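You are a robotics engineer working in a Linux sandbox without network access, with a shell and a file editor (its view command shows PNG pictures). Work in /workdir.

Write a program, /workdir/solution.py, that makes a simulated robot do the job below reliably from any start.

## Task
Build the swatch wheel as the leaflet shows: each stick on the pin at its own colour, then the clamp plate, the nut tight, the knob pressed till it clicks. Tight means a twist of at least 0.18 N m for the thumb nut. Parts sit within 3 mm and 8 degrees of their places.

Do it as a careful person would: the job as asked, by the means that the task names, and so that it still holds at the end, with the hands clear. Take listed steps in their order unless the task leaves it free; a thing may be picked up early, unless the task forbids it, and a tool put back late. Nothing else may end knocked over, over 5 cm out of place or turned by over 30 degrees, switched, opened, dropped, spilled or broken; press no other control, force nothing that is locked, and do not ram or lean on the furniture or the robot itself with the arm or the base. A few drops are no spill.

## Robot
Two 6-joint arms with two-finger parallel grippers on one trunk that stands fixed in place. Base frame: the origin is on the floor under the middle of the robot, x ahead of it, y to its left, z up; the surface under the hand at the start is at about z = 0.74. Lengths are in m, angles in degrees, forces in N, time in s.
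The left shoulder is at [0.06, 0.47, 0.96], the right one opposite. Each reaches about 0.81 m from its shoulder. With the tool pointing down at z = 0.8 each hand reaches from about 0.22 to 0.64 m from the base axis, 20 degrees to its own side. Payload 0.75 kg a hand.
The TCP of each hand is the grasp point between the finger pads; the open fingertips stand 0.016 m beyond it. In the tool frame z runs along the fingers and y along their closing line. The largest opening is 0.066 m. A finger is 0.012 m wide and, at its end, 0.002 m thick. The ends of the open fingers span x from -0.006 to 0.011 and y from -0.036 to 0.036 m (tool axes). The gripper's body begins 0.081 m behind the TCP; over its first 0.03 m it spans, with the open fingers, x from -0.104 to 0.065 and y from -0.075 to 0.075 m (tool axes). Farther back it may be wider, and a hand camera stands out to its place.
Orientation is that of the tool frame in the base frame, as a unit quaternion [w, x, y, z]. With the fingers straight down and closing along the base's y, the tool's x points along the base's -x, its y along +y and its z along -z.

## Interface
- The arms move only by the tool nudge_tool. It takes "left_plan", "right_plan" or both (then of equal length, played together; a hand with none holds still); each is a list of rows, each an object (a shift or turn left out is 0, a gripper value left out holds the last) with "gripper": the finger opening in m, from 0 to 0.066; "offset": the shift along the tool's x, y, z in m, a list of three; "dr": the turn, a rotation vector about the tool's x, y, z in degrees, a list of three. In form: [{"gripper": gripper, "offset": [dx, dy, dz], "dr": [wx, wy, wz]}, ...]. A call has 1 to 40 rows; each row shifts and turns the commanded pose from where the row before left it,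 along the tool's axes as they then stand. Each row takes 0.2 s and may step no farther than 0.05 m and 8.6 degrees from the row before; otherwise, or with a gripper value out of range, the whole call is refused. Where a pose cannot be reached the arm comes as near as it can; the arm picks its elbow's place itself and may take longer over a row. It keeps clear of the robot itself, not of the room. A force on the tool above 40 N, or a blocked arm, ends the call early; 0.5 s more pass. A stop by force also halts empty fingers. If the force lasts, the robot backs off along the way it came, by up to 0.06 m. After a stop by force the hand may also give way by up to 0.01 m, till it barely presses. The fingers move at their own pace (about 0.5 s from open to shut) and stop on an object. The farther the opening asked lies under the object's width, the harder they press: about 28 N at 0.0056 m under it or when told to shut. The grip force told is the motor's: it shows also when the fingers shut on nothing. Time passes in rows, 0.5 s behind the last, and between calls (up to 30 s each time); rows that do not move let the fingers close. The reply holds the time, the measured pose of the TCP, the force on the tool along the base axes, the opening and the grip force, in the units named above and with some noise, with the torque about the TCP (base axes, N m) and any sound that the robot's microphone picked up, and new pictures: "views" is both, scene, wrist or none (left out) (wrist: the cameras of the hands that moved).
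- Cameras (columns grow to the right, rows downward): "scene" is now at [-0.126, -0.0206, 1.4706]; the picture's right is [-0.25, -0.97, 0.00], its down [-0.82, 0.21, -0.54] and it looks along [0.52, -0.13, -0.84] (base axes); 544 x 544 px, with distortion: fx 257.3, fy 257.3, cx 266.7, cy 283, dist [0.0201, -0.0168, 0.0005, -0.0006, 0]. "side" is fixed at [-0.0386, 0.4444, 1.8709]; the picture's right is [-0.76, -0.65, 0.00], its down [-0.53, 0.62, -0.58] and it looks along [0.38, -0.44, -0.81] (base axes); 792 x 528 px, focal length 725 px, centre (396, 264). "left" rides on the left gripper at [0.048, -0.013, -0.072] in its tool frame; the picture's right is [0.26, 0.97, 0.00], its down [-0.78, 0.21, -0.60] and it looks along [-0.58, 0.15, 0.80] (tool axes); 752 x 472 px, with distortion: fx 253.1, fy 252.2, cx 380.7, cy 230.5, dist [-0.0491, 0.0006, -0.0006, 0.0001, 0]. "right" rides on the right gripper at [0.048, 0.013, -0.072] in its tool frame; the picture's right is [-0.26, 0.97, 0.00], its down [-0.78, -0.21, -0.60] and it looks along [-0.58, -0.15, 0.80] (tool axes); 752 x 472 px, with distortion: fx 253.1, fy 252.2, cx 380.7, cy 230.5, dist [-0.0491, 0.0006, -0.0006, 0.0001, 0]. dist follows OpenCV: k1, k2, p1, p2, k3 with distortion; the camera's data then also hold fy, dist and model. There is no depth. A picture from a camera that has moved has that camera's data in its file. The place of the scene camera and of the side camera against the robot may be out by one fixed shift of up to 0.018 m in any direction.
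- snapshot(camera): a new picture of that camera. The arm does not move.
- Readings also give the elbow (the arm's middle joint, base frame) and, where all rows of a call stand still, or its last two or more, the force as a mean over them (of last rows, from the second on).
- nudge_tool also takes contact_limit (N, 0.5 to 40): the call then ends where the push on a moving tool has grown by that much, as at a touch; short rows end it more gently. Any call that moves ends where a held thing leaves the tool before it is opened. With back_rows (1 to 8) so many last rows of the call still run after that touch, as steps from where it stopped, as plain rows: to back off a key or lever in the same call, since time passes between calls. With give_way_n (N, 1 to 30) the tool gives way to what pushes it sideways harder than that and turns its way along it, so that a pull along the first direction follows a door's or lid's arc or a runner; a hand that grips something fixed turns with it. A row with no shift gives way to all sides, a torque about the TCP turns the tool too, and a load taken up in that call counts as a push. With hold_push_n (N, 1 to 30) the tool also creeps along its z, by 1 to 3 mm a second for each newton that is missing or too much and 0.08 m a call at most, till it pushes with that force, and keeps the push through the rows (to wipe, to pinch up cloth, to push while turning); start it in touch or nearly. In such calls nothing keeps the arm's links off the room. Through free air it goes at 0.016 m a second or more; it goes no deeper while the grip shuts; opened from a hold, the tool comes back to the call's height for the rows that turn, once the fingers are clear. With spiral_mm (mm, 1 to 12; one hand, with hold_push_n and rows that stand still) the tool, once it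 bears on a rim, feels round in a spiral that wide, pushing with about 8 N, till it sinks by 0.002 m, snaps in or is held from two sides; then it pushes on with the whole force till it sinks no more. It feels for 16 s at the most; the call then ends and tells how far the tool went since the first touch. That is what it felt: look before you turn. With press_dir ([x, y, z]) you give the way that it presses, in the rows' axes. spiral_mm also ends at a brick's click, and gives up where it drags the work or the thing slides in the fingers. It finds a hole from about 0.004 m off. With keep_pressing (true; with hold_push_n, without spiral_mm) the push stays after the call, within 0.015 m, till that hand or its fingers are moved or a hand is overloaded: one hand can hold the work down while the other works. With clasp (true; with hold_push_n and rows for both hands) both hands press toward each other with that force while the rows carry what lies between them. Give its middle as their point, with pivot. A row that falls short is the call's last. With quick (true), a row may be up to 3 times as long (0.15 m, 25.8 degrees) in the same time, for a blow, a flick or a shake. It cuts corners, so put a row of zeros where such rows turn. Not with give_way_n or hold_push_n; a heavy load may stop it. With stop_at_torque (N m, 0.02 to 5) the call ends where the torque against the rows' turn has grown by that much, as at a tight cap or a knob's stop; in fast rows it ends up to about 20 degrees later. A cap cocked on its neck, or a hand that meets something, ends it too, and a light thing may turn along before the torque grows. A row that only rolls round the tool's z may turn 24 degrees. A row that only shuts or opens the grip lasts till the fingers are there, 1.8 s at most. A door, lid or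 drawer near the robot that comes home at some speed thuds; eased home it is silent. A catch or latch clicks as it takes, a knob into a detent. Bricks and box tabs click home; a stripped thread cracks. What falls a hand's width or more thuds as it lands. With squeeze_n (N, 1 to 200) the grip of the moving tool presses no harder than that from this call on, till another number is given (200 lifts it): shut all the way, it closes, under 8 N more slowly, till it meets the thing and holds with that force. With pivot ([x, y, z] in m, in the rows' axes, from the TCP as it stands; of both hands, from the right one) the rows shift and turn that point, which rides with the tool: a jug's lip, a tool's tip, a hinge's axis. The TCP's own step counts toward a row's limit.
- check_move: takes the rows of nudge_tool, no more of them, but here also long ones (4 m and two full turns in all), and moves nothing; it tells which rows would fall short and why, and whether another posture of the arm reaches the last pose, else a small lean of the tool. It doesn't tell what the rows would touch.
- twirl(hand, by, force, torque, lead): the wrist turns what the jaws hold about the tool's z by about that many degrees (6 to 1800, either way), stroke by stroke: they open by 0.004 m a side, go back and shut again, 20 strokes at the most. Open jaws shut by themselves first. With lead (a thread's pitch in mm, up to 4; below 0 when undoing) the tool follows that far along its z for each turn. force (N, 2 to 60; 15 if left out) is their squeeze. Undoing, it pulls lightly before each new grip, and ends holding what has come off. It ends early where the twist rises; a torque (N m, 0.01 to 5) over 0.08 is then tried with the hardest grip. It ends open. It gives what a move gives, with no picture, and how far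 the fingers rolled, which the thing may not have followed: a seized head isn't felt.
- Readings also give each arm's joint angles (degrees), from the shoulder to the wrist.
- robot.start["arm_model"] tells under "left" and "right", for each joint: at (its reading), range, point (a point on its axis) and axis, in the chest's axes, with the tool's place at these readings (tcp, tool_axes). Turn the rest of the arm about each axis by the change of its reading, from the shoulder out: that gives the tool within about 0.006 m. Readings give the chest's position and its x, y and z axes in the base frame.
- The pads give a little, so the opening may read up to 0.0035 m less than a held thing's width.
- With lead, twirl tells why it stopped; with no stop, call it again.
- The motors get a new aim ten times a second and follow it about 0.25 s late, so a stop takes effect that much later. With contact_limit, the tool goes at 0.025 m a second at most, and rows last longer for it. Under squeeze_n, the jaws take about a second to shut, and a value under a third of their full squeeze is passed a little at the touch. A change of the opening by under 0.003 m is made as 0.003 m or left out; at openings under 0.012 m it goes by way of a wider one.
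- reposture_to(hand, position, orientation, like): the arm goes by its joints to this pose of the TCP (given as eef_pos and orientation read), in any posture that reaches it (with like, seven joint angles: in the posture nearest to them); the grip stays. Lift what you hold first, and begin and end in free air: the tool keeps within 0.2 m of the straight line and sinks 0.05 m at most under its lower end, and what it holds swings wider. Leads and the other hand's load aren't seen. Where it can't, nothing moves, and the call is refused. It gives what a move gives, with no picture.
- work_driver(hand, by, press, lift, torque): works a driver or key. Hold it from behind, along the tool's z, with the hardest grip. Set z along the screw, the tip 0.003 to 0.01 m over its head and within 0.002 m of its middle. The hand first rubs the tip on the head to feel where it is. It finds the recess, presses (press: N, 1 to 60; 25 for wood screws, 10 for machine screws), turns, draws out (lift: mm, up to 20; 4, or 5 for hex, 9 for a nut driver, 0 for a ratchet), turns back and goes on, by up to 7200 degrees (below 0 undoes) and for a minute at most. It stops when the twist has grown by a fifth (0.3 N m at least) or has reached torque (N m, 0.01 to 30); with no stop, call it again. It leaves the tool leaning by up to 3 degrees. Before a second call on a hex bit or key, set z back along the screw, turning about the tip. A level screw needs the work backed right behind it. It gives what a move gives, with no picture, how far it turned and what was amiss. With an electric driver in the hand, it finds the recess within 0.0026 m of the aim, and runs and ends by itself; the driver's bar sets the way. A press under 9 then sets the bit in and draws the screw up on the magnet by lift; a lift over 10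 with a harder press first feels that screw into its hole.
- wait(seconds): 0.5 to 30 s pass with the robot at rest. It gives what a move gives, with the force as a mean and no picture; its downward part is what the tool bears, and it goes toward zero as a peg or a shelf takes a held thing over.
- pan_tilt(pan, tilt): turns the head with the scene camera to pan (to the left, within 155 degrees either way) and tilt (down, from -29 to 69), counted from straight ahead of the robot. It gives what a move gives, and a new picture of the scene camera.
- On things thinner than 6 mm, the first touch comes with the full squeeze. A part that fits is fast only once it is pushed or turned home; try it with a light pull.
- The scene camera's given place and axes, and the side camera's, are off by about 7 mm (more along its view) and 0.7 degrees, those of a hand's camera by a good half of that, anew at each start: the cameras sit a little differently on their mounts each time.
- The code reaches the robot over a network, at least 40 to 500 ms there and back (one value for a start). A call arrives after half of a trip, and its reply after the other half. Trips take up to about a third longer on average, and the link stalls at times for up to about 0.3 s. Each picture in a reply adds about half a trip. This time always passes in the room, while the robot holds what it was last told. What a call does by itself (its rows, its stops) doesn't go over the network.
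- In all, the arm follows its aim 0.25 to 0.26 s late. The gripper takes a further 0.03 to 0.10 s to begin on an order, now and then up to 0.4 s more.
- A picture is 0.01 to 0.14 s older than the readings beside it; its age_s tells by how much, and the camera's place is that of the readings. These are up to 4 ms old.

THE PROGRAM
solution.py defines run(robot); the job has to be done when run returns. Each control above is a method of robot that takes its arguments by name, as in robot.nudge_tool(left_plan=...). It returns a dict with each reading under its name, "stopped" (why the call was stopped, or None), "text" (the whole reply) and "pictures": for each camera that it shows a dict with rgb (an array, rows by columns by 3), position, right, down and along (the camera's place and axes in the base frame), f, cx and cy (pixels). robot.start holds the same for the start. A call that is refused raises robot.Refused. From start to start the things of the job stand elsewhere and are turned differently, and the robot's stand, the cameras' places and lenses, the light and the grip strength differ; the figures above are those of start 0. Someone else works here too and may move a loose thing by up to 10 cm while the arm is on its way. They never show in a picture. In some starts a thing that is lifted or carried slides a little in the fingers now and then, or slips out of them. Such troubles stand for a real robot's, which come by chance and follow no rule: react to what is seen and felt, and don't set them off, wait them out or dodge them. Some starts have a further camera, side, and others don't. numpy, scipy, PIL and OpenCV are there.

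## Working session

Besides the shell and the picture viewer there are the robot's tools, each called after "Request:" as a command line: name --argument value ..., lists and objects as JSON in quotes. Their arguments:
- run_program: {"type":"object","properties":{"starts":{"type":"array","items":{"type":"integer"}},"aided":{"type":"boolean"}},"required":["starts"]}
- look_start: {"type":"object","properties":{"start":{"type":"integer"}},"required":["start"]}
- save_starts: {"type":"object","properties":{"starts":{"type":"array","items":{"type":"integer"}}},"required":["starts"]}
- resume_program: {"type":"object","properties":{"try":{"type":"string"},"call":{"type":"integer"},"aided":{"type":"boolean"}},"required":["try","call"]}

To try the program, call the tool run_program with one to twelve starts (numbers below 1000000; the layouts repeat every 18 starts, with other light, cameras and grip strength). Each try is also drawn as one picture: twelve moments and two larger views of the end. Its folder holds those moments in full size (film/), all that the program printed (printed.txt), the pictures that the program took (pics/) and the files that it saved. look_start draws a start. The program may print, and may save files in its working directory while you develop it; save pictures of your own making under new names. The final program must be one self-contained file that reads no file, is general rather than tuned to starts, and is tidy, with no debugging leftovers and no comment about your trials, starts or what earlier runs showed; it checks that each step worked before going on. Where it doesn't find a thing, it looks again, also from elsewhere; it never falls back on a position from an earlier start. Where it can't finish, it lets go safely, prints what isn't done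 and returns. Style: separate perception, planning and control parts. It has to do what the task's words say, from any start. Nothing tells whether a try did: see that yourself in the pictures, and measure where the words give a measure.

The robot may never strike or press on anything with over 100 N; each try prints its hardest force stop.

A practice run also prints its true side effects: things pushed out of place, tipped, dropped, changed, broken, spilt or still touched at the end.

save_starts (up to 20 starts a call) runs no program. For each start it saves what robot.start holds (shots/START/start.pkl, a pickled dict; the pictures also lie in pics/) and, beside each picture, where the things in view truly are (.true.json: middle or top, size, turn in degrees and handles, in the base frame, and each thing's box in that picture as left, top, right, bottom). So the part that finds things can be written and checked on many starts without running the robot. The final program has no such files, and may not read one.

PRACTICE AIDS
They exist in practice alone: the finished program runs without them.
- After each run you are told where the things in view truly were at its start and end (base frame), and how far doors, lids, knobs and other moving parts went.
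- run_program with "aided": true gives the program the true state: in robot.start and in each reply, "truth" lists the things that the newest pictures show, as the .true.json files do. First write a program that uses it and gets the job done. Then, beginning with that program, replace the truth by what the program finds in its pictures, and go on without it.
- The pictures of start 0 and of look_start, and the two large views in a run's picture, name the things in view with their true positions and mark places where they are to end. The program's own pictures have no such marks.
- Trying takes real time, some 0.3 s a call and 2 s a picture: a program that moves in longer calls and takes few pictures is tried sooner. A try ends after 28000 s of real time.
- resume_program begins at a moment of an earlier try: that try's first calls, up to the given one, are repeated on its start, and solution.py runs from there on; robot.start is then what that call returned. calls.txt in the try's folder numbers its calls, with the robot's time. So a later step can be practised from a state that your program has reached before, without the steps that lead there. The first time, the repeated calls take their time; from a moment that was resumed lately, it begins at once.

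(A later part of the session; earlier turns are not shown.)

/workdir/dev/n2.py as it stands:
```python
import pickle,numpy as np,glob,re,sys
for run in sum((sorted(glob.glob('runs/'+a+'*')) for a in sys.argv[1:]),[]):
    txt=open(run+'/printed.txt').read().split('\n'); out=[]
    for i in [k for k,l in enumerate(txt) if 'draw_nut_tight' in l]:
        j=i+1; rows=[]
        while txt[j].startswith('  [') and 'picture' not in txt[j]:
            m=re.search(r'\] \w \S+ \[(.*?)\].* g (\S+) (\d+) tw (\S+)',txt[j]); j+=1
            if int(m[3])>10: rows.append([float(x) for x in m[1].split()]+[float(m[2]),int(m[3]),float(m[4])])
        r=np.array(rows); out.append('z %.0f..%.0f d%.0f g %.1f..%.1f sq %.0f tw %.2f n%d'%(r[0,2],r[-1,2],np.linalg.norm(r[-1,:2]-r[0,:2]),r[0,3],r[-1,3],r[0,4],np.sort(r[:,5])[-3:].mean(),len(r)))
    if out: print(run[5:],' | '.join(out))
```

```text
truly, at the end (base frame, m): swatch wheel base middle [0.311, -0.002, 0.784], turned -43.0 degrees; swatch stick middle [0.359, 0.05, 0.786], turned 47.0 degrees; swatch stick middle [0.379, 0.011, 0.786], turned 11.0 degrees; swatch stick middle [0.373, -0.031, 0.786], turned -25.0 degrees; swatch stick middle [0.344, -0.062, 0.786], turned -61.0 degrees; swatch stick middle [0.302, -0.07, 0.786], turned -98.0 degrees; swatch stick middle [0.263, -0.052, 0.786], turned -133.0 degrees; swatch stick middle [0.243, -0.014, 0.786], turned -169.0 degrees; swatch stick middle [0.248, 0.028, 0.786], turned 155.0 degrees; swatch stick middle [0.278, 0.059, 0.786], turned 118.0 degrees; swatch stick middle [0.319, 0.067, 0.786], turned 84.0 degrees; clamp plate middle [0.311, -0.002, 0.797], turned 81.0 degrees; thumb nut middle [0.311, -0.002, 0.812], turned -115.0 degrees; gem knob middle [0.311,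 -0.002, 0.833], turned -131.0 degrees; right swatch board middle [0.549, -0.274, 0.748], turned -92.0 degrees; left swatch board middle [0.545, 0.26, 0.748], turned -90.0 degrees
, 1.0, 3.6] g 0.0 26 tw -0.00
  [565 924] r 2 [318.    0.1 865.2] e [ 0.1 -0.4  0.1  0.3 -0.3 -0.2] q [63 44 60 -4 78  1] F [1.2, 1.3, 3.9] g 0.0 27 tw 0.02
  [566 925] r 2 [318.    0.8 863.9] e [ 0.  -0.2  0.2  0.3 -0.4 -0.2] q [63 44 60 -4 78  1] F [0.2, 2.3, 7.7] g 0.0 26 tw 0.06
  [567 926] r 2 [317.9   0.5 863. ] e [ 0.  -0.   0.5  0.3 -0.8 -0.2] q [63 44 61 -4 78  1] F [4.0, 6.9, 16.1] g 0.0 26 tw -0.01 heard: snap
  [568 927] r 2 [317.9   0.6 862.9] e [-0.  -1.5 -0.4  0.1  0.1 -0.2] q [63 44 61 -4 77  1] F [1.5, 4.5, 4.1] g 0.0 26 tw 0.00
  [569 928] r 4 [317.7   0.6 885.5] e [-0.  -2.7 -1.   0.1  0.5 -0.3] q [63 43 59 -4 81  0] F [-0.5, -1.5, -5.5] g 0.0 26 tw -0.04
  [570 930] r 1 [317.7   0.5 885.6] e [-0.  -2.7 -1.   0.1  0.5 -0.3] q [63 43 59 -4 81  0] F [2.2, 5.2, -4.8] g 65.5 0 tw 0.01
# recover
  [571 931] r 1 [317.7   0.5 885.6] e [-0.  -2.7 -1.   0.1  0.5 -0.3] q [63 43 59 -4 81  0] F [2.5, 5.6, -4.5] g 65.5 0 tw -0.02
  [572 933] r repost [ 351.3 -460.   900.1] e None q [  4  -2 126  -5  58   5] F [9.0, 1.7, -0.9] g 65.5 0 tw 0.03
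The swatch wheel is built.
cpu 99

start 70: the program ran to its end; ended at 928 s after 559 calls; force stops 0; side effects: none; picture: runs/028_start70/film.png
truly, at the start (base frame, m): swatch wheel base middle [0.565, 0.011, 0.784], turned 22.0 degrees; swatch stick middle [0.502, -0.264, 0.759], turned -173.0 degrees; swatch stick middle [0.496, 0.295, 0.759], turned 180.0 degrees; swatch stick middle [0.493, -0.194, 0.759], turned -173.0 degrees; swatch stick middle [0.496, 0.225, 0.759], turned 180.0 degrees; swatch stick middle [0.51, -0.333, 0.759], turned -173.0 degrees; swatch stick middle [0.496, 0.33, 0.759], turned 180.0 degrees; swatch stick middle [0.498, -0.229, 0.759], turned -173.0 degrees; swatch stick middle [0.496, 0.19, 0.759], turned 180.0 degrees; swatch stick middle [0.506, -0.298, 0.759], turned -173.0 degrees; swatch stick middle [0.496, 0.26, 0.759], turned 180.0 degrees; clamp plate middle [0.628, 0.283, 0.756], turned 107.0 degrees; thumb nut middle [0.601, -0.211, 0.752], turned -83.0 degrees; gem knob middle [0.614, -0.332, 0.758], turned -166.0 degrees; right swatch board middle [0.551, -0.258, 0.748], turned -83.0 degrees; left swatch board middle [0.545, 0.26, 0.748], turned -90.0 degrees
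truly, at the end (base frame, m): swatch wheel base middle [0.338, -0.002, 0.784], turned 40.0 degrees; swatch stick middle [0.292, 0.051, 0.786], turned 131.0 degrees; swatch stick middle [0.332, 0.067, 0.786], turned 95.0 degrees; swatch stick middle [0.374, 0.058, 0.786], turned 58.0 degrees; swatch stick middle [0.402, 0.025, 0.786], turned 23.0 degrees; swatch stick middle [0.405, -0.018, 0.786], turned -14.0 degrees; swatch stick middle [0.382, -0.055, 0.786], turned -50.0 degrees; swatch stick middle [0.343, -0.071, 0.786], turned -86.0 degrees; swatch stick middle [0.301, -0.061, 0.786], turned -122.0 degrees; swatch stick middle [0.274, -0.028, 0.786], turned -157.0 degrees; swatch stick middle [0.27, 0.014, 0.786], turned 167.0 degrees; clamp plate middle [0.338, -0.002, 0.797], turned 59.0 degrees; thumb nut middle [0.338, -0.002, 0.812], turned -87.0 degrees; gem knob middle [0.338, -0.002, 0.833], turned -125.0 degrees; left swatch board middle [0.545, 0.26, 0.748], turned -90.0 degrees; right swatch board middle [0.549, -0.253, 0.748], turned -82.0 degrees
.6] g 0.0 26 tw 0.00
  [552 918] r 2 [340.2   0.3 863.7] e [-0.1 -0.4  0.3  0.4 -0.6 -0. ] q [58 46 56  2 79 -1] F [1.3, 1.8, 5.8] g 0.0 25 tw 0.03
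  [553 919] r 2 [340.5   1.1 863.5] e [-0.  -0.2  0.5  0.2 -0.8  0. ] q [58 46 57  2 79 -1] F [4.7, 8.3, 15.0] g 0.0 26 tw -0.01
  [554 920] r 2 [340.2   0.5 862.8] e [-0.1  0.2  0.4  0.2 -0.8 -0.1] q [58 45 57  2 78 -1] F [5.2, 6.2, 17.7] g 0.0 26 tw -0.01 heard: snap
  [555 922] r 2 [340.2   0.1 862.8] e [-0.1 -1.5 -0.5  0.2 -0.  -0.2] q [58 45 57  2 78 -1] F [-5.0, -7.3, -2.2] g 0.0 26 tw -0.04
  [556 923] r 4 [339.9  -0.9 885.7] e [ 0.  -2.5 -1.4  0.   0.6  0.1] q [58 44 56  2 82 -1] F [-0.5, 0.1, -5.1] g 0.0 26 tw -0.01
  [557 924] r 1 [339.9  -0.8 886.1] e [ 0.  -2.5 -1.3  0.   0.5  0.1] q [58 44 55  2 82 -1] F [0.9, -0.1, -5.6] g 65.9 0 tw 0.01
# recover
  [558 925] r 1 [339.9  -0.8 886.1] e [ 0.  -2.5 -1.3  0.   0.5  0.1] q [58 44 55  2 82 -1] F [-0.7, -1.5, -6.7] g 65.9 0 tw 0.02
  [559 928] r repost [ 352.1 -458.1  900.7] e None q [  0  -3 126   2  58  -1] F [8.2, 1.1, -0.5] g 65.9 0 tw -0.01
The swatch wheel is built.
cpu 105

start 71: the program ran to its end; ended at 783 s after 521 calls; force stops 0; side effects: none; picture: runs/028_start71/film.png
truly, at the start (base frame, m): swatch wheel base middle [0.576, 0.032, 0.784], turned 153.0 degrees; swatch stick middle [0.496, -0.26, 0.759], turned -178.0 degrees; swatch stick middle [0.491, 0.322, 0.759], turned -172.0 degrees; swatch stick middle [0.493, -0.191, 0.759], turned -178.0 degrees; swatch stick middle [0.501, 0.253, 0.759], turned -172.0 degrees; swatch stick middle [0.498, -0.33, 0.759], turned -178.0 degrees; swatch stick middle [0.486, 0.357, 0.759], turned -172.0 degrees; swatch stick middle [0.494, -0.225, 0.759], turned -178.0 degrees; swatch stick middle [0.505, 0.218, 0.759], turned -172.0 degrees; swatch stick middle [0.497, -0.295, 0.759], turned -178.0 degrees; swatch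 stick middle [0.496, 0.287, 0.759], turned -172.0 degrees; clamp plate middle [0.616, 0.31, 0.756], turned 82.0 degrees; thumb nut middle [0.619, -0.231, 0.752], turned -10.0 degrees; gem knob middle [0.539, -0.438, 0.752], turned 14.0 degrees; right swatch board middle [0.545, -0.258, 0.748], turned -88.0 degrees; left swatch board middle [0.545, 0.294, 0.748], turned -82.0 degrees
truly, at the end (base frame, m): swatch wheel base middle [0.31, 0.0, 0.784], turned 133.0 degrees; swatch stick middle [0.259, -0.047, 0.786], turned -137.0 degrees; swatch stick middle [0.24, -0.009, 0.786], turned -173.0 degrees; swatch stick middle [0.249, 0.034, 0.786], turned 150.0 degrees; swatch stick middle [0.28, 0.063, 0.786], turned 116.0 degrees; swatch stick middle [0.322, 0.069, 0.786], turned 79.0 degrees; swatch stick middle [0.36, 0.048, 0.786], turned 44.0 degrees; swatch stick middle [0.378, 0.009, 0.786], turned 7.0 degrees; swatch stick middle [0.37, -0.033, 0.786], turned -29.0 degrees; swatch stick middle [0.339, -0.062, 0.786], turned -65.0 degrees; swatch stick middle [0.297, -0.067, 0.786], turned -100.0 degrees; clamp plate middle [0.31, 0.0, 0.797], turned 28.0 degrees; thumb nut middle [0.31, 0.0, 0.812], turned -10.0 degrees; gem knob middle [0.31, 0.0, 0.833], turned 74.0 degrees; left swatch board middle [0.545, 0.294, 0.748], turned -82.0 degrees; right swatch board middle [0.545, -0.258, 0.748], turned -88.0 degrees
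7, 4.8] g 0.0 23 tw 0.03
  [514 775] r 2 [309.4   3.8 863.1] e [ 0.1  0.   0.2  0.1 -0.5 -0. ] q [62 42 64  2 73  0] F [3.8, 5.5, 15.1] g 0.0 24 tw 0.02
  [515 776] r 2 [309.7   4.3 863. ] e [ 0.1  0.4  0.4  0.2 -0.7 -0.1] q [62 42 64  2 72  0] F [3.4, 5.6, 18.2] g 0.0 23 tw 0.02
  [516 777] r 2 [309.7   4.1 862.4] e [ 0.1  0.7  0.4  0.2 -0.8 -0.2] q [62 42 65  2 72  0] F [2.2, 3.0, 19.7] g 0.0 23 tw 0.00 heard: snap
  [517 778] r 2 [309.4   3.9 862.6] e [-0.  -1.4 -0.4 -0.  -0.1  0. ] q [62 42 65  2 72  0] F [-0.6, -0.1, -1.6] g 0.0 23 tw 0.02
  [518 779] r 4 [309.1   3.8 885.2] e [-0.  -2.7 -1.  -0.1  0.6  0. ] q [62 40 63  2 75  0] F [-1.2, -0.9, -6.1] g 0.0 23 tw -0.01
  [519 780] r 1 [309.2   3.8 885.3] e [-0.1 -2.6 -1.1  0.1  0.6 -0. ] q [62 40 63  2 75  0] F [1.3, 3.8, -4.6] g 65.8 0 tw -0.00
# recover
  [520 781] r 1 [309.2   3.8 885.3] e [-0.1 -2.6 -1.1  0.1  0.6 -0. ] q [62 40 63  2 75  0] F [1.6, 2.9, -4.3] g 65.8 0 tw -0.03
  [521 783] r repost [ 352.6 -458.8  900.7] e None q [  2  -5 128   2  54   1] F [8.8, 1.5, -0.6] g 65.8 0 tw 0.03
The swatch wheel is built.
cpu 96

start 72: the program ran to its end; ended at 1319 s after 686 calls; force stops 0; side effects: none; picture: runs/028_start72/film.png
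truly, at the start (base frame, m): swatch wheel base middle [0.546, -0.109, 0.784], turned 180.0 degrees; swatch stick middle [0.495, -0.36, 0.759], turned -180.0 degrees; swatch stick middle [0.509, 0.19, 0.759], turned -180.0 degrees; swatch stick middle [0.495, -0.29, 0.759], turned -180.0 degrees; swatch stick middle [0.509, 0.12, 0.759], turned -180.0 degrees; swatch stick middle [0.495, -0.43, 0.759], turned -180.0 degrees; swatch stick middle [0.508, 0.225, 0.759], turned -180.0 degrees; swatch stick middle [0.495, -0.325, 0.759], turned -180.0 degrees; swatch stick middle [0.509, 0.085, 0.759], turned -180.0 degrees; swatch stick middle [0.495, -0.395, 0.759], turned -180.0 degrees; swatch stick middle [0.509, 0.155, 0.759], turned -180.0 degrees; clamp plate middle [0.628, 0.13, 0.756], turned -112.0 degrees; thumb nut middle [0.62, -0.334, 0.752], turned 38.0 degrees; gem knob middle [0.616, -0.514, 0.752], turned -162.0 degrees; right swatch board middle [0.545, -0.36, 0.748], turned -90.0 degrees; left swatch board middle [0.558, 0.156, 0.748], turned -90.0 degrees
truly, at the end (base frame, m): swatch wheel base middle [0.305, -0.005, 0.784], turned 173.0 degrees; swatch stick middle [0.296, -0.074, 0.786], turned -96.0 degrees; swatch stick middle [0.257, -0.055, 0.786], turned -132.0 degrees; swatch stick middle [0.237, -0.018, 0.786], turned -169.0 degrees; swatch stick middle [0.241, 0.024, 0.786], turned 156.0 degrees; swatch stick middle [0.271, 0.056, 0.786], turned 119.0 degrees; swatch stick middle [0.313, 0.064, 0.786], turned 83.0 degrees; swatch stick middle [0.352, 0.046, 0.786], turned 47.0 degrees; swatch stick middle [0.372, 0.009, 0.786], turned 12.0 degrees; swatch stick middle [0.367, -0.033, 0.786], turned -25.0 degrees; swatch stick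 middle [0.338, -0.065, 0.786], turned -61.0 degrees; clamp plate middle [0.304, -0.004, 0.797], turned -144.0 degrees; thumb nut middle [0.305, -0.005, 0.812], turned 45.0 degrees; gem knob middle [0.305, -0.005, 0.833], turned -95.0 degrees; right swatch board middle [0.545, -0.36, 0.748], turned -90.0 degrees; left swatch board middle [0.558, 0.155, 0.748], turned -90.0 degrees
 g 0.0 23 tw 0.03
  [679 1307] r 2 [307.1   6.4 864.1] e [ 0.1  0.  -0.   0.2 -0.2  0.3] q [62 40 67  2 71  0] F [3.7, 7.7, 14.5] g 0.0 24 tw 0.08
  [680 1309] r 2 [307.1   6.4 864.1] e [ 0.1  0.5 -0.1  0.2 -0.2  0.4] q [62 40 67  2 70  0] F [3.2, 6.2, 17.1] g 0.0 24 tw 0.03
  [681 1310] r 2 [306.9   6.4 863.2] e [ 0.1  0.7  0.1  0.1 -0.4  0.4] q [62 40 68  2 70  0] F [3.7, 5.0, 19.1] g 0.0 23 tw -0.03 heard: snap
  [682 1312] r 2 [306.8   6.1 863.3] e [ 0.  -1.5 -0.3  0.  -0.2 -0. ] q [62 40 68  2 70  0] F [-0.9, -0.6, -1.2] g 0.0 24 tw -0.01
  [683 1313] r 4 [306.9   5.6 885.6] e [ 0.  -2.8 -0.9  0.1  0.4  0.3] q [62 39 66  2 74  0] F [1.8, 2.8, -5.5] g 0.0 23 tw 0.03
  [684 1315] r 1 [307.1   6.  887.8] e [ 0.1 -2.7 -0.6 -0.   0.1  0.3] q [62 38 65  2 74  0] F [1.2, 2.7, -3.9] g 65.6 0 tw -0.01
# recover
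  [685 1316] r 1 [307.1   6.  887.8] e [ 0.1 -2.7 -0.6 -0.   0.1  0.3] q [62 38 65  2 74  0] F [1.9, 3.2, -4.9] g 65.6 0 tw 0.03
  [686 1318] r repost [ 352.2 -459.1  900.4] e None q [  1  -6 129   2  54   1] F [9.1, 0.0, -1.7] g 65.6 0 tw 0.04
The swatch wheel is built.
cpu 145

start 73: the program ran to its end; ended at 919 s after 570 calls; force stops 0; side effects: none; picture: runs/028_start73/film.png
truly, at the start (base frame, m): swatch wheel base middle [0.586, 0.042, 0.784], turned 93.0 degrees; swatch stick middle [0.501, -0.263, 0.759], turned -176.0 degrees; swatch stick middle [0.497, 0.298, 0.759], turned -176.0 degrees; swatch stick middle [0.497, -0.194, 0.759], turned -176.0 degrees; swatch stick middle [0.502, 0.229, 0.759], turned -176.0 degrees; swatch stick middle [0.505, -0.333, 0.759], turned -176.0 degrees; swatch stick middle [0.495, 0.333, 0.759], turned -176.0 degrees; swatch stick middle [0.499, -0.229, 0.759], turned -176.0 degrees; swatch stick middle [0.505, 0.194, 0.759], turned -176.0 degrees; swatch stick middle [0.503, -0.298, 0.759], turned -176.0 degrees; swatch stick middle [0.5, 0.263, 0.759], turned -176.0 degrees; clamp plate middle [0.627, 0.237, 0.756], turned -85.0 degrees; thumb nut middle [0.624, -0.181, 0.752], turned 0.0 degrees; gem knob middle [0.59, -0.322, 0.758], turned 81.0 degrees; right swatch board middle [0.55, -0.26, 0.748], turned -86.0 degrees
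truly, at the end (base frame, m): swatch wheel base middle [0.31, -0.002, 0.784], turned 82.0 degrees; swatch stick middle [0.242, 0.007, 0.786], turned 173.0 degrees; swatch stick middle [0.26, 0.045, 0.786], turned 136.0 degrees; swatch stick middle [0.298, 0.066, 0.786], turned 100.0 degrees; swatch stick middle [0.34, 0.06, 0.786], turned 65.0 degrees; swatch stick middle [0.371, 0.031, 0.786], turned 28.0 degrees; swatch stick middle [0.379, -0.011, 0.786], turned -7.0 degrees; swatch stick middle [0.361, -0.05, 0.786], turned -44.0 degrees; swatch stick middle [0.323, -0.07, 0.786], turned -79.0 degrees; swatch stick middle [0.281, -0.065, 0.786], turned -116.0 degrees; swatch stick middle [0.25, -0.035, 0.786], turned -150.0 degrees; clamp plate middle [0.31, -0.002, 0.797], turned -134.0 degrees; thumb nut middle [0.31, -0.002, 0.812], turned -6.0 degrees; gem knob middle [0.31, -0.002, 0.833], turned 125.0 degrees; right swatch board middle [0.55, -0.26, 0.748], turned -86.0 degrees; left swatch board middle [0.549, 0.267, 0.748], turned -86.0 degrees
.5] g 0.0 19 tw 0.03
  [563 910] r 2 [308.4   1.6 863.5] e [ 0.1  0.   0.7  0.2 -0.8 -0.3] q [61 41 65  4 72 -3] F [3.4, 5.4, 16.8] g 0.0 20 tw 0.03
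  [564 911] r 2 [308.4   1.9 863.4] e [ 0.1  0.4  0.7  0.2 -0.9 -0.1] q [61 41 66  4 72 -3] F [3.0, 5.5, 18.9] g 0.0 20 tw 0.05
  [565 912] r 2 [308.2   2.2 863.1] e [ 0.   0.9  0.6  0.2 -0.7 -0.3] q [61 40 67  4 71 -3] F [3.9, 4.0, 20.6] g 0.0 20 tw 0.02 heard: snap
  [566 914] r 2 [308.1   1.7 863.3] e [-0.  -1.5 -0.3  0.1 -0.3 -0.1] q [61 40 67  4 71 -3] F [-0.1, -1.8, -1.8] g 0.0 20 tw -0.01
  [567 915] r 4 [308.4   1.2 886.6] e [ 0.  -2.7 -0.9 -0.1  0.4  0.2] q [61 39 64  4 75 -2] F [-1.0, -1.2, -5.5] g 0.0 20 tw -0.01
  [568 916] r 1 [308.8   1.2 889.2] e [ 0.  -2.6 -0.5  0.  -0.2  0.2] q [61 39 64  4 75 -2] F [-1.6, -2.4, -4.6] g 65.6 0 tw 0.07
# recover
  [569 917] r 1 [308.8   1.2 889.2] e [ 0.  -2.6 -0.5  0.  -0.2  0.2] q [61 39 64  4 75 -2] F [-1.2, -2.0, -4.4] g 65.6 0 tw 0.05
  [570 919] r repost [ 351.6 -458.9  900.1] e None q [  0  -5 128   5  55  -4] F [9.4, 0.1, -1.0] g 65.6 0 tw 0.06
The swatch wheel is built.
cpu 102

start 74: the program ran to its end; ended at 877 s after 558 calls; force stops 0; side effects: none; picture: runs/028_start74/film.png
truly, at the start (base frame, m): swatch wheel base middle [0.567, 0.048, 0.784], turned -90.0 degrees; swatch stick middle [0.521, -0.208, 0.759], turned 176.0 degrees; swatch stick middle [0.513, 0.371, 0.759], turned -168.0 degrees; swatch stick middle [0.526, -0.138, 0.759], turned 176.0 degrees; swatch stick middle [0.528, 0.303, 0.759], turned -168.0 degrees; swatch stick middle [0.517, -0.278, 0.759], turned 176.0 degrees; swatch stick middle [0.506, 0.405, 0.759], turned -168.0 degrees; swatch stick middle [0.523, -0.173, 0.759], turned 176.0 degrees; swatch stick middle [0.535, 0.268, 0.759], turned -168.0 degrees; swatch stick middle [0.519, -0.243, 0.759], turned 176.0 degrees; swatch stick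 middle [0.52, 0.337, 0.759], turned -168.0 degrees; clamp plate middle [0.619, 0.384, 0.756], turned 109.0 degrees; thumb nut middle [0.622, -0.131, 0.752], turned -138.0 degrees; gem knob middle [0.598, -0.282, 0.758], turned -59.0 degrees; right swatch board middle [0.571, -0.211, 0.748], turned -94.0 degrees; left swatch board middle [0.569, 0.347, 0.748], turned -78.0 degrees
truly, at the end (base frame, m): swatch wheel base middle [0.302, -0.004, 0.784], turned -95.0 degrees; swatch stick middle [0.371, -0.01, 0.786], turned -6.0 degrees; swatch stick middle [0.353, -0.05, 0.786], turned -42.0 degrees; swatch stick middle [0.316, -0.071, 0.786], turned -78.0 degrees; swatch stick middle [0.274, -0.067, 0.786], turned -114.0 degrees; swatch stick middle [0.242, -0.039, 0.786], turned -148.0 degrees; swatch stick middle [0.233, 0.002, 0.786], turned 174.0 degrees; swatch stick middle [0.25, 0.042, 0.786], turned 138.0 degrees; swatch stick middle [0.287, 0.064, 0.786], turned 102.0 degrees; swatch stick middle [0.33, 0.06, 0.786], turned 66.0 degrees; swatch stick middle [0.362, 0.031, 0.786], turned 31.0 degrees; clamp plate middle [0.302, -0.004, 0.797], turned 50.0 degrees; thumb nut middle [0.302, -0.004, 0.812], turned -135.0 degrees; gem knob middle [0.302, -0.004, 0.833], turned -24.0 degrees; left swatch board middle [0.569, 0.347, 0.748], turned -78.0 degrees; right swatch board middle [0.571, -0.211, 0.748], turned -94.0 degrees
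, 4.1] g 0.0 22 tw 0.06
  [551 868] r 3 [302.9   3.4 866. ] e [ 0.1 -0.3  0.3  0.3 -0.4 -0. ] q [64 42 65 -3 73  0] F [1.3, 2.6, 3.3] g 0.0 23 tw 0.05
  [552 869] r 2 [303.2   3.7 863.8] e [ 0.1 -0.4  0.5  0.3 -0.5  0. ] q [64 42 65 -3 73  0] F [1.8, 3.3, 5.8] g 0.0 22 tw 0.07
  [553 870] r 2 [303.4   3.8 862.7] e [ 0.1 -0.1  0.5  0.3 -0.6  0.2] q [64 42 65 -3 73  0] F [5.8, 7.2, 14.6] g 0.0 22 tw 0.03 heard: snap
  [554 871] r 2 [303.3   3.7 862.8] e [-0.  -1.3 -0.5  0.1  0.1 -0.3] q [64 42 65 -3 73  0] F [-1.9, -1.1, 2.2] g 0.0 23 tw -0.04
  [555 872] r 4 [302.8   2.8 884.4] e [-0.  -3.  -0.6  0.1 -0.1 -0.3] q [64 41 63 -3 77  0] F [-0.4, -2.5, -5.5] g 0.0 22 tw -0.05
  [556 874] r 1 [304.1   4.9 888.8] e [-0.  -2.7 -0.4  0.1  0.2 -0.2] q [64 40 62 -3 77  0] F [0.9, 5.3, -3.9] g 66.0 0 tw -0.05
# recover
  [557 874] r 1 [304.1   4.9 888.8] e [-0.  -2.7 -0.4  0.1  0.2 -0.2] q [64 40 62 -3 77  0] F [1.7, 4.5, -4.3] g 66.0 0 tw -0.02
  [558 877] r repost [ 352.7 -459.3  900.7] e None q [  4  -4 128  -3  55   4] F [10.0, 0.9, -1.3] g 66.0 0 tw -0.06
The swatch wheel is built.
cpu 105

start 75: the program ran to its end; ended at 890 s after 612 calls; force stops 0; side effects: none; picture: runs/028_start75/film.png
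truly, at the start (base frame, m): swatch wheel base middle [0.575, -0.034, 0.784], turned -161.0 degrees; swatch stick middle [0.495, -0.26, 0.759], turned 180.0 degrees; swatch stick middle [0.496, 0.295, 0.759], turned 180.0 degrees; swatch stick middle [0.495, -0.19, 0.759], turned 180.0 degrees; swatch stick middle [0.496, 0.225, 0.759], turned 180.0 degrees; swatch stick middle [0.495, -0.33, 0.759], turned 180.0 degrees; swatch stick middle [0.496, 0.33, 0.759], turned 180.0 degrees; swatch stick middle [0.495, -0.225, 0.759], turned 180.0 degrees; swatch stick middle [0.496, 0.19, 0.759], turned 180.0 degrees; swatch stick middle [0.495, -0.295, 0.759], turned 180.0 degrees; swatch stick middle [0.496, 0.26, 0.759], turned 180.0 degrees; clamp plate middle [0.627, 0.213, 0.756], turned 150.0 degrees; thumb nut middle [0.625, -0.202, 0.752], turned 57.0 degrees; gem knob middle [0.534, -0.435, 0.752], turned -95.0 degrees; right swatch board middle [0.545, -0.26, 0.748], turned -90.0 degrees
truly, at the end (base frame, m): swatch wheel base middle [0.304, -0.001, 0.784], turned -146.0 degrees; swatch stick middle [0.342, -0.058, 0.786], turned -57.0 degrees; swatch stick middle [0.301, -0.07, 0.786], turned -92.0 degrees; swatch stick middle [0.261, -0.055, 0.786], turned -128.0 degrees; swatch stick middle [0.237, -0.02, 0.786], turned -164.0 degrees; swatch stick middle [0.239, 0.023, 0.786], turned 160.0 degrees; swatch stick middle [0.265, 0.056, 0.786], turned 124.0 degrees; swatch stick middle [0.306, 0.068, 0.786], turned 88.0 degrees; swatch stick middle [0.346, 0.054, 0.786], turned 52.0 degrees; swatch stick middle [0.37, 0.018, 0.786], turned 16.0 degrees; swatch stick middle [0.369, -0.024, 0.786], turned -19.0 degrees; clamp plate middle [0.304,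 0.0, 0.797], turned 110.0 degrees; thumb nut middle [0.304, -0.001, 0.812], turned 57.0 degrees; gem knob middle [0.304, -0.001, 0.833], turned -40.0 degrees; left swatch board middle [0.545, 0.26, 0.748], turned -90.0 degrees; right swatch board middle [0.545, -0.26, 0.748], turned -90.0 degrees
 1.5, 4.4] g 0.0 24 tw 0.02
  [605 881] r 2 [307.4   2.2 864.1] e [ 0.1 -0.4 -0.   0.2 -0.4  0. ] q [60 41 65  7 76 -3] F [0.4, 1.7, 2.5] g 0.0 24 tw 0.03
  [606 882] r 2 [307.4   2.7 863. ] e [ 0.  -0.1  0.   0.2 -0.4 -0.2] q [60 41 65  7 75 -3] F [1.3, 1.9, 11.4] g 0.0 25 tw 0.01
  [607 883] r 2 [307.6   2.6 862.1] e [ 0.   0.1  0.4  0.2 -0.9 -0.3] q [60 41 65  7 75 -3] F [3.1, 3.7, 16.2] g 0.0 24 tw 0.03 heard: snap
  [608 884] r 2 [307.8   2.7 864.5] e [-0.  -1.4 -0.1  0.  -0.4 -0.1] q [60 41 65  7 76 -3] F [-1.5, -2.3, -0.6] g 0.0 24 tw -0.04
  [609 886] r 4 [309.1   2.4 887.3] e [ 0.  -3.  -0.4  0.1 -0.   0.1] q [60 40 62  6 80 -2] F [0.4, 0.5, -5.4] g 0.0 24 tw 0.03
  [610 887] r 1 [309.2   2.8 889.3] e [ 0.  -2.9 -0.2  0.  -0.2  0.1] q [60 40 62  6 80 -2] F [4.9, 7.9, -3.0] g 65.8 0 tw 0.00
# recover
  [611 888] r 1 [309.2   2.8 889.3] e [ 0.  -2.9 -0.2  0.  -0.2  0.1] q [60 40 62  6 80 -2] F [3.7, 7.2, -3.0] g 65.8 0 tw 0.01
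  [612 890] r repost [ 351.7 -459.3  900.5] e None q [ -4  -4 127   8  59  -7] F [8.7, -0.5, -1.3] g 65.8 0 tw 0.02
The swatch wheel is built.
cpu 113

start 76: the program ran to its end; ended at 900 s after 599 calls; force stops 0; side effects: none; picture: runs/028_start76/film.png
truly, at the start (base frame, m): swatch wheel base middle [0.57, -0.015, 0.784], turned -87.0 degrees; swatch stick middle [0.508, -0.256, 0.759], turned -179.0 degrees; swatch stick middle [0.496, 0.295, 0.759], turned -180.0 degrees; swatch stick middle [0.507, -0.186, 0.759], turned -179.0 degrees; swatch stick middle [0.496, 0.225, 0.759], turned -180.0 degrees; swatch stick middle [0.509, -0.326, 0.759], turned -179.0 degrees; swatch stick middle [0.496, 0.33, 0.759], turned -180.0 degrees; swatch stick middle [0.507, -0.221, 0.759], turned -179.0 degrees; swatch stick middle [0.496, 0.19, 0.759], turned -180.0 degrees; swatch stick middle [0.508, -0.291, 0.759], turned -179.0 degrees; swatch stick middle [0.496, 0.26, 0.759], turned -180.0 degrees; clamp plate middle [0.627, 0.232, 0.756], turned 88.0 degrees; thumb nut middle [0.62, -0.188, 0.752], turned -152.0 degrees; gem knob middle [0.576, -0.41, 0.752], turned -26.0 degrees; right swatch board middle [0.557, -0.256, 0.748], turned -89.0 degrees; left swatch board middle [0.545, 0.26, 0.748], turned -90.0 degrees
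truly, at the end (base frame, m): swatch wheel base middle [0.3, 0.001, 0.784], turned -103.0 degrees; swatch stick middle [0.368, -0.014, 0.786], turned -13.0 degrees; swatch stick middle [0.345, -0.051, 0.786], turned -49.0 degrees; swatch stick middle [0.306, -0.068, 0.786], turned -85.0 degrees; swatch stick middle [0.265, -0.058, 0.786], turned -121.0 degrees; swatch stick middle [0.236, -0.026, 0.786], turned -157.0 degrees; swatch stick middle [0.233, 0.016, 0.786], turned 168.0 degrees; swatch stick middle [0.254, 0.053, 0.786], turned 131.0 degrees; swatch stick middle [0.294, 0.07, 0.786], turned 96.0 degrees; swatch stick middle [0.336, 0.061, 0.786], turned 59.0 degrees; swatch stick middle [0.364, 0.028, 0.786], turned 23.0 degrees; clamp plate middle [0.3, 0.001, 0.797], turned 43.0 degrees; thumb nut middle [0.3, 0.001, 0.812], turned -146.0 degrees; gem knob middle [0.3, 0.001, 0.833], turned 30.0 degrees; left swatch board middle [0.545, 0.26, 0.748], turned -90.0 degrees; right swatch board middle [0.558, -0.255, 0.748], turned -89.0 degrees
, 12.5] g 0.0 26 tw 0.04
  [592 891] r 2 [300.4   2.2 862.6] e [ 0.1  0.5 -0.1  0.2 -0.3  0.1] q [63 41 65  0 73  0] F [3.4, 5.3, 17.3] g 0.0 26 tw 0.07
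  [593 892] r 2 [300.3   2.5 862.6] e [ 0.1  1.  -0.1  0.2 -0.3  0. ] q [63 41 66  0 72  0] F [1.9, 5.5, 18.2] g 0.0 26 tw 0.04
  [594 893] r 2 [299.8   2.4 862. ] e [ 0.   1.3 -0.1  0.2 -0.5  0. ] q [63 41 66  0 72  0] F [2.4, 2.5, 21.2] g 0.0 26 tw -0.01 heard: snap
  [595 894] r 2 [300.    2.  862.1] e [-0.  -1.4 -0.4  0.1 -0.  -0.1] q [63 41 66  0 72  0] F [3.7, 7.1, 1.2] g 0.0 26 tw -0.00
  [596 895] r 4 [300.    1.7 885.5] e [ 0.  -2.8 -0.6  0.1  0.  -0. ] q [63 39 64  0 76  0] F [-0.8, -0.8, -6.2] g 0.0 26 tw -0.02
  [597 897] r 1 [300.3   1.8 886.7] e [ 0.1 -2.7 -0.6  0.   0.1  0. ] q [63 39 64  0 76  0] F [1.1, 2.8, -4.8] g 65.7 0 tw 0.02
# recover
  [598 898] r 1 [300.3   1.8 886.7] e [ 0.1 -2.7 -0.6  0.   0.1  0. ] q [63 39 64  0 76  0] F [1.4, 3.9, -5.2] g 65.7 0 tw -0.03
  [599 900] r repost [ 352.5 -458.5  901.7] e None q [  3  -4 127   0  56   3] F [8.0, 1.2, -0.3] g 65.7 0 tw -0.04
The swatch wheel is built.
cpu 102

start 77: the program ran to its end; ended at 1045 s after 709 calls; force stops 1, the hardest at 40 N; side effects: none; picture: runs/028_start77/film.png
truly, at the start (base frame, m): swatch wheel base middle [0.574, 0.028, 0.784], turned 126.0 degrees; swatch stick middle [0.495, -0.26, 0.759], turned 180.0 degrees; swatch stick middle [0.499, 0.297, 0.759], turned -177.0 degrees; swatch stick middle [0.495, -0.19, 0.759], turned 180.0 degrees; swatch stick middle [0.503, 0.227, 0.759], turned -177.0 degrees; swatch stick middle [0.495, -0.33, 0.759], turned 180.0 degrees; swatch stick middle [0.497, 0.332, 0.759], turned -177.0 degrees; swatch stick middle [0.495, -0.225, 0.759], turned 180.0 degrees; swatch stick middle [0.505, 0.192, 0.759], turned -177.0 degrees; swatch stick middle [0.495, -0.295, 0.759], turned 180.0 degrees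; swatch stick middle [0.501, 0.262, 0.759], turned -177.0 degrees; clamp plate middle [0.605, 0.268, 0.756], turned -87.0 degrees; thumb nut middle [0.6, -0.22, 0.752], turned -90.0 degrees; gem knob middle [0.553, -0.406, 0.752], turned 64.0 degrees; left swatch board middle [0.55, 0.265, 0.748], turned -87.0 degrees; right swatch board middle [0.545, -0.26, 0.748], turned -90.0 degrees
truly, at the end (base frame, m): swatch wheel base middle [0.31, 0.011, 0.784], turned 151.0 degrees; swatch stick middle [0.276, -0.05, 0.786], turned -119.0 degrees; swatch stick middle [0.247, -0.018, 0.786], turned -156.0 degrees; swatch stick middle [0.242, 0.025, 0.786], turned 168.0 degrees; swatch stick middle [0.262, 0.062, 0.786], turned 133.0 degrees; swatch stick middle [0.302, 0.08, 0.786], turned 98.0 degrees; swatch stick middle [0.344, 0.072, 0.786], turned 61.0 degrees; swatch stick middle [0.373, 0.04, 0.786], turned 24.0 degrees; swatch stick middle [0.377, -0.003, 0.786], turned -11.0 degrees; swatch stick middle [0.357, -0.04, 0.786], turned -47.0 degrees; swatch stick middle [0.317, -0.058, 0.786], turned -84.0 degrees; clamp plate middle [0.309, 0.012, 0.797], turned -139.0 degrees; thumb nut middle [0.31, 0.011, 0.812], turned -97.0 degrees; gem knob middle [0.31, 0.011, 0.833], turned 121.0 degrees; right swatch board middle [0.545, -0.26, 0.748], turned -90.0 degrees; left swatch board middle [0.55, 0.265, 0.748], turned -87.0 degrees
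 -1.4] g 0.0 0 tw -0.04 heard: snap stops so far: 1, the hardest at 40 N stopped in row 2 (right hand): the force on the tool passed its limit at 40 N (the readings are from after the stop); the commanded pose is now the measured one
  [705 1040] r 2 [314.7   9.7 867.1] e [-0.  -1.6  0.4  0.1 -0.5 -0. ] q [64 46 56 -5 78  1] F [-1.1, -2.2, -3.7] g 0.0 0 tw 0.01 stops so far: 1, the hardest at 40 N
  [706 1041] r 4 [315.2  11.4 903.1] e [-0.  -1.5 -0.7  0.2  0.2 -0.1] q [64 44 53 -5 82  0] F [-0.3, 0.0, -6.1] g 0.0 0 tw -0.04 stops so far: 1, the hardest at 40 N
  [707 1042] r 1 [314.6  12.4 906.3] e [-0.  -1.2 -0.5 -0.1  0.2  0. ] q [64 44 53 -5 82  0] F [0.9, 2.4, -4.3] g 66.0 0 tw 0.02 stops so far: 1, the hardest at 40 N
# recover
  [708 1043] r 1 [314.6  12.4 906.3] e [-0.  -1.2 -0.5 -0.1  0.2  0. ] q [64 44 53 -5 82  0] F [0.6, 2.7, -4.3] g 66.0 0 tw -0.01 stops so far: 1, the hardest at 40 N
  [709 1045] r repost [ 352.4 -460.1  900.8] e None q [  7  -2 126  -6  57   7] F [8.0, 2.1, -1.0] g 66.0 0 tw 0.06 stops so far: 1, the hardest at 40 N
The swatch wheel is built.
cpu 148
```

```bash
cd /workdir; grep -n "Trying again\|Stopping" runs/028*/printed.txt | sed 's/printed.txt//' | cut -c1-140; for r in runs/028*; do echo -n "${r#runs/} "; awk '/^# thread_pin/{m="pin";c=0} /^# thread_post/{m="post";c=0} /offset/{c++} /^# (inspect|put_on|tighten|fit_|press|recover)/{ if(m!=""){printf "%s%d ",(m=="pin"?"":"p"),c-1; m=""} } END{print ""}' $r/printed.txt; done; export OMP_NUM_THREADS=1; python3 dev/n2.py 028
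```

```text
runs/028_start72/:688:Trying again: the black stick is not on its pin
runs/028_start73/:329:Trying again: the blue stick is not where it was
runs/028_start75/:518:Trying again: the pink stick is not on its pin
runs/028_start77/:138:Trying again: the red stick has tipped in the fingers
runs/028_start77/:568:Trying again: the black stick is not where it was
runs/028_start77/:615:Trying again: the black stick is not where it was
runs/028_start77/:652:Trying again: the black stick is not where it was
028_start28 1 1 1 1 1 5 5 1 1 1 p1 p1 p1 
028_start67 1 1 1 1 1 1 1 1 3 1 p1 p1 p2 
028_start68 1 1 1 1 1 1 1 1 1 2 p1 p3 p1 
028_start69 1 1 1 1 1 1 1 2 1 1 p1 p1 p5 
028_start70 1 1 5 1 1 1 1 1 1 2 p1 p1 p1 
028_start71 1 1 1 1 1 1 1 1 1 1 p1 p1 p1 
028_start72 1 1 1 1 1 1 7 1 1 6 2 p1 p1 p2 
028_start73 1 1 1 1 1 1 1 2 1 1 p1 p3 p1 
028_start74 1 1 1 1 1 1 1 1 1 1 p1 p6 p1 
028_start75 1 1 1 1 1 1 1 5 1 1 1 p1 p1 p2 
028_start76 1 1 1 1 1 1 1 2 1 1 p1 p11 p1 
028_start77 2 1 1 1 1 1 1 1 1 1 1 1 p1 p1 p1 
028_start28 z 821..821 d0 g 25.8..25.8 sq 34 tw 0.32 n10
028_start67 z 822..822 d1 g 26.8..26.5 sq 33 tw 0.31 n5
028_start68 z 822..822 d0 g 25.8..25.8 sq 27 tw 0.32 n7
028_start69 z 821..820 d0 g 25.9..25.9 sq 33 tw 0.30 n10
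028_start70 z 822..822 d0 g 26.6..26.3 sq 33 tw 0.31 n6
028_start71 z 820..820 d0 g 25.8..25.8 sq 33 tw 0.37 n6
028_start72 z 822..822 d1 g 25.8..26.0 sq 30 tw 0.31 n11
028_start73 z 821..821 d0 g 25.9..26.0 sq 24 tw 0.34 n11
028_start74 z 822..822 d0 g 25.8..25.8 sq 31 tw 0.33 n8
028_start75 z 824..824 d0 g 25.8..25.8 sq 30 tw 0.33 n7
028_start76 z 820..820 d0 g 25.7..25.7 sq 33 tw 0.32 n7
028_start77 z 823..822 d1 g 26.2..26.2 sq 33 tw 0.33 n9
```

```bash
cd /workdir && ls && ls runs | tail -30 && wc -l src/*.py && cat dev/mk.sh
```

```text
dev
pics
runs
shots
solution.py
src
src_020
src_021
src_023
src_026
src_027
src_028
start0
v
026_start47
026_start48
026_start49
026_start50
026_start57
026_start58
027_start28
027_start39
027_start47
027_start57
027_start60
027_start61
027_start62
027_start63
027_start64
027_start65
027_start66
027_start67
028_start28
028_start67
028_start68
028_start69
028_start70
028_start71
028_start72
028_start73
028_start74
028_start75
028_start76
028_start77
  100 src/a_geometry.py
   51 src/b_parts.py
  238 src/c1_view.py
  131 src/c2_wheel.py
  110 src/c3_stick.py
  215 src/c4_round.py
  291 src/d_kinematics.py
  309 src/e_arm.py
  294 src/f_bench.py
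  338 src/g_job.py
 2077 total
#!/bin/bash
# mk.sh [experiment]: development build with hooks
cd /workdir; cat src/[a-e]*.py $(ls src/[f-z]*.py 2>/dev/null) $1 dev/hook.py > solution.py; python3 -c "import ast;ast.parse(open('solution.py').read())"
```

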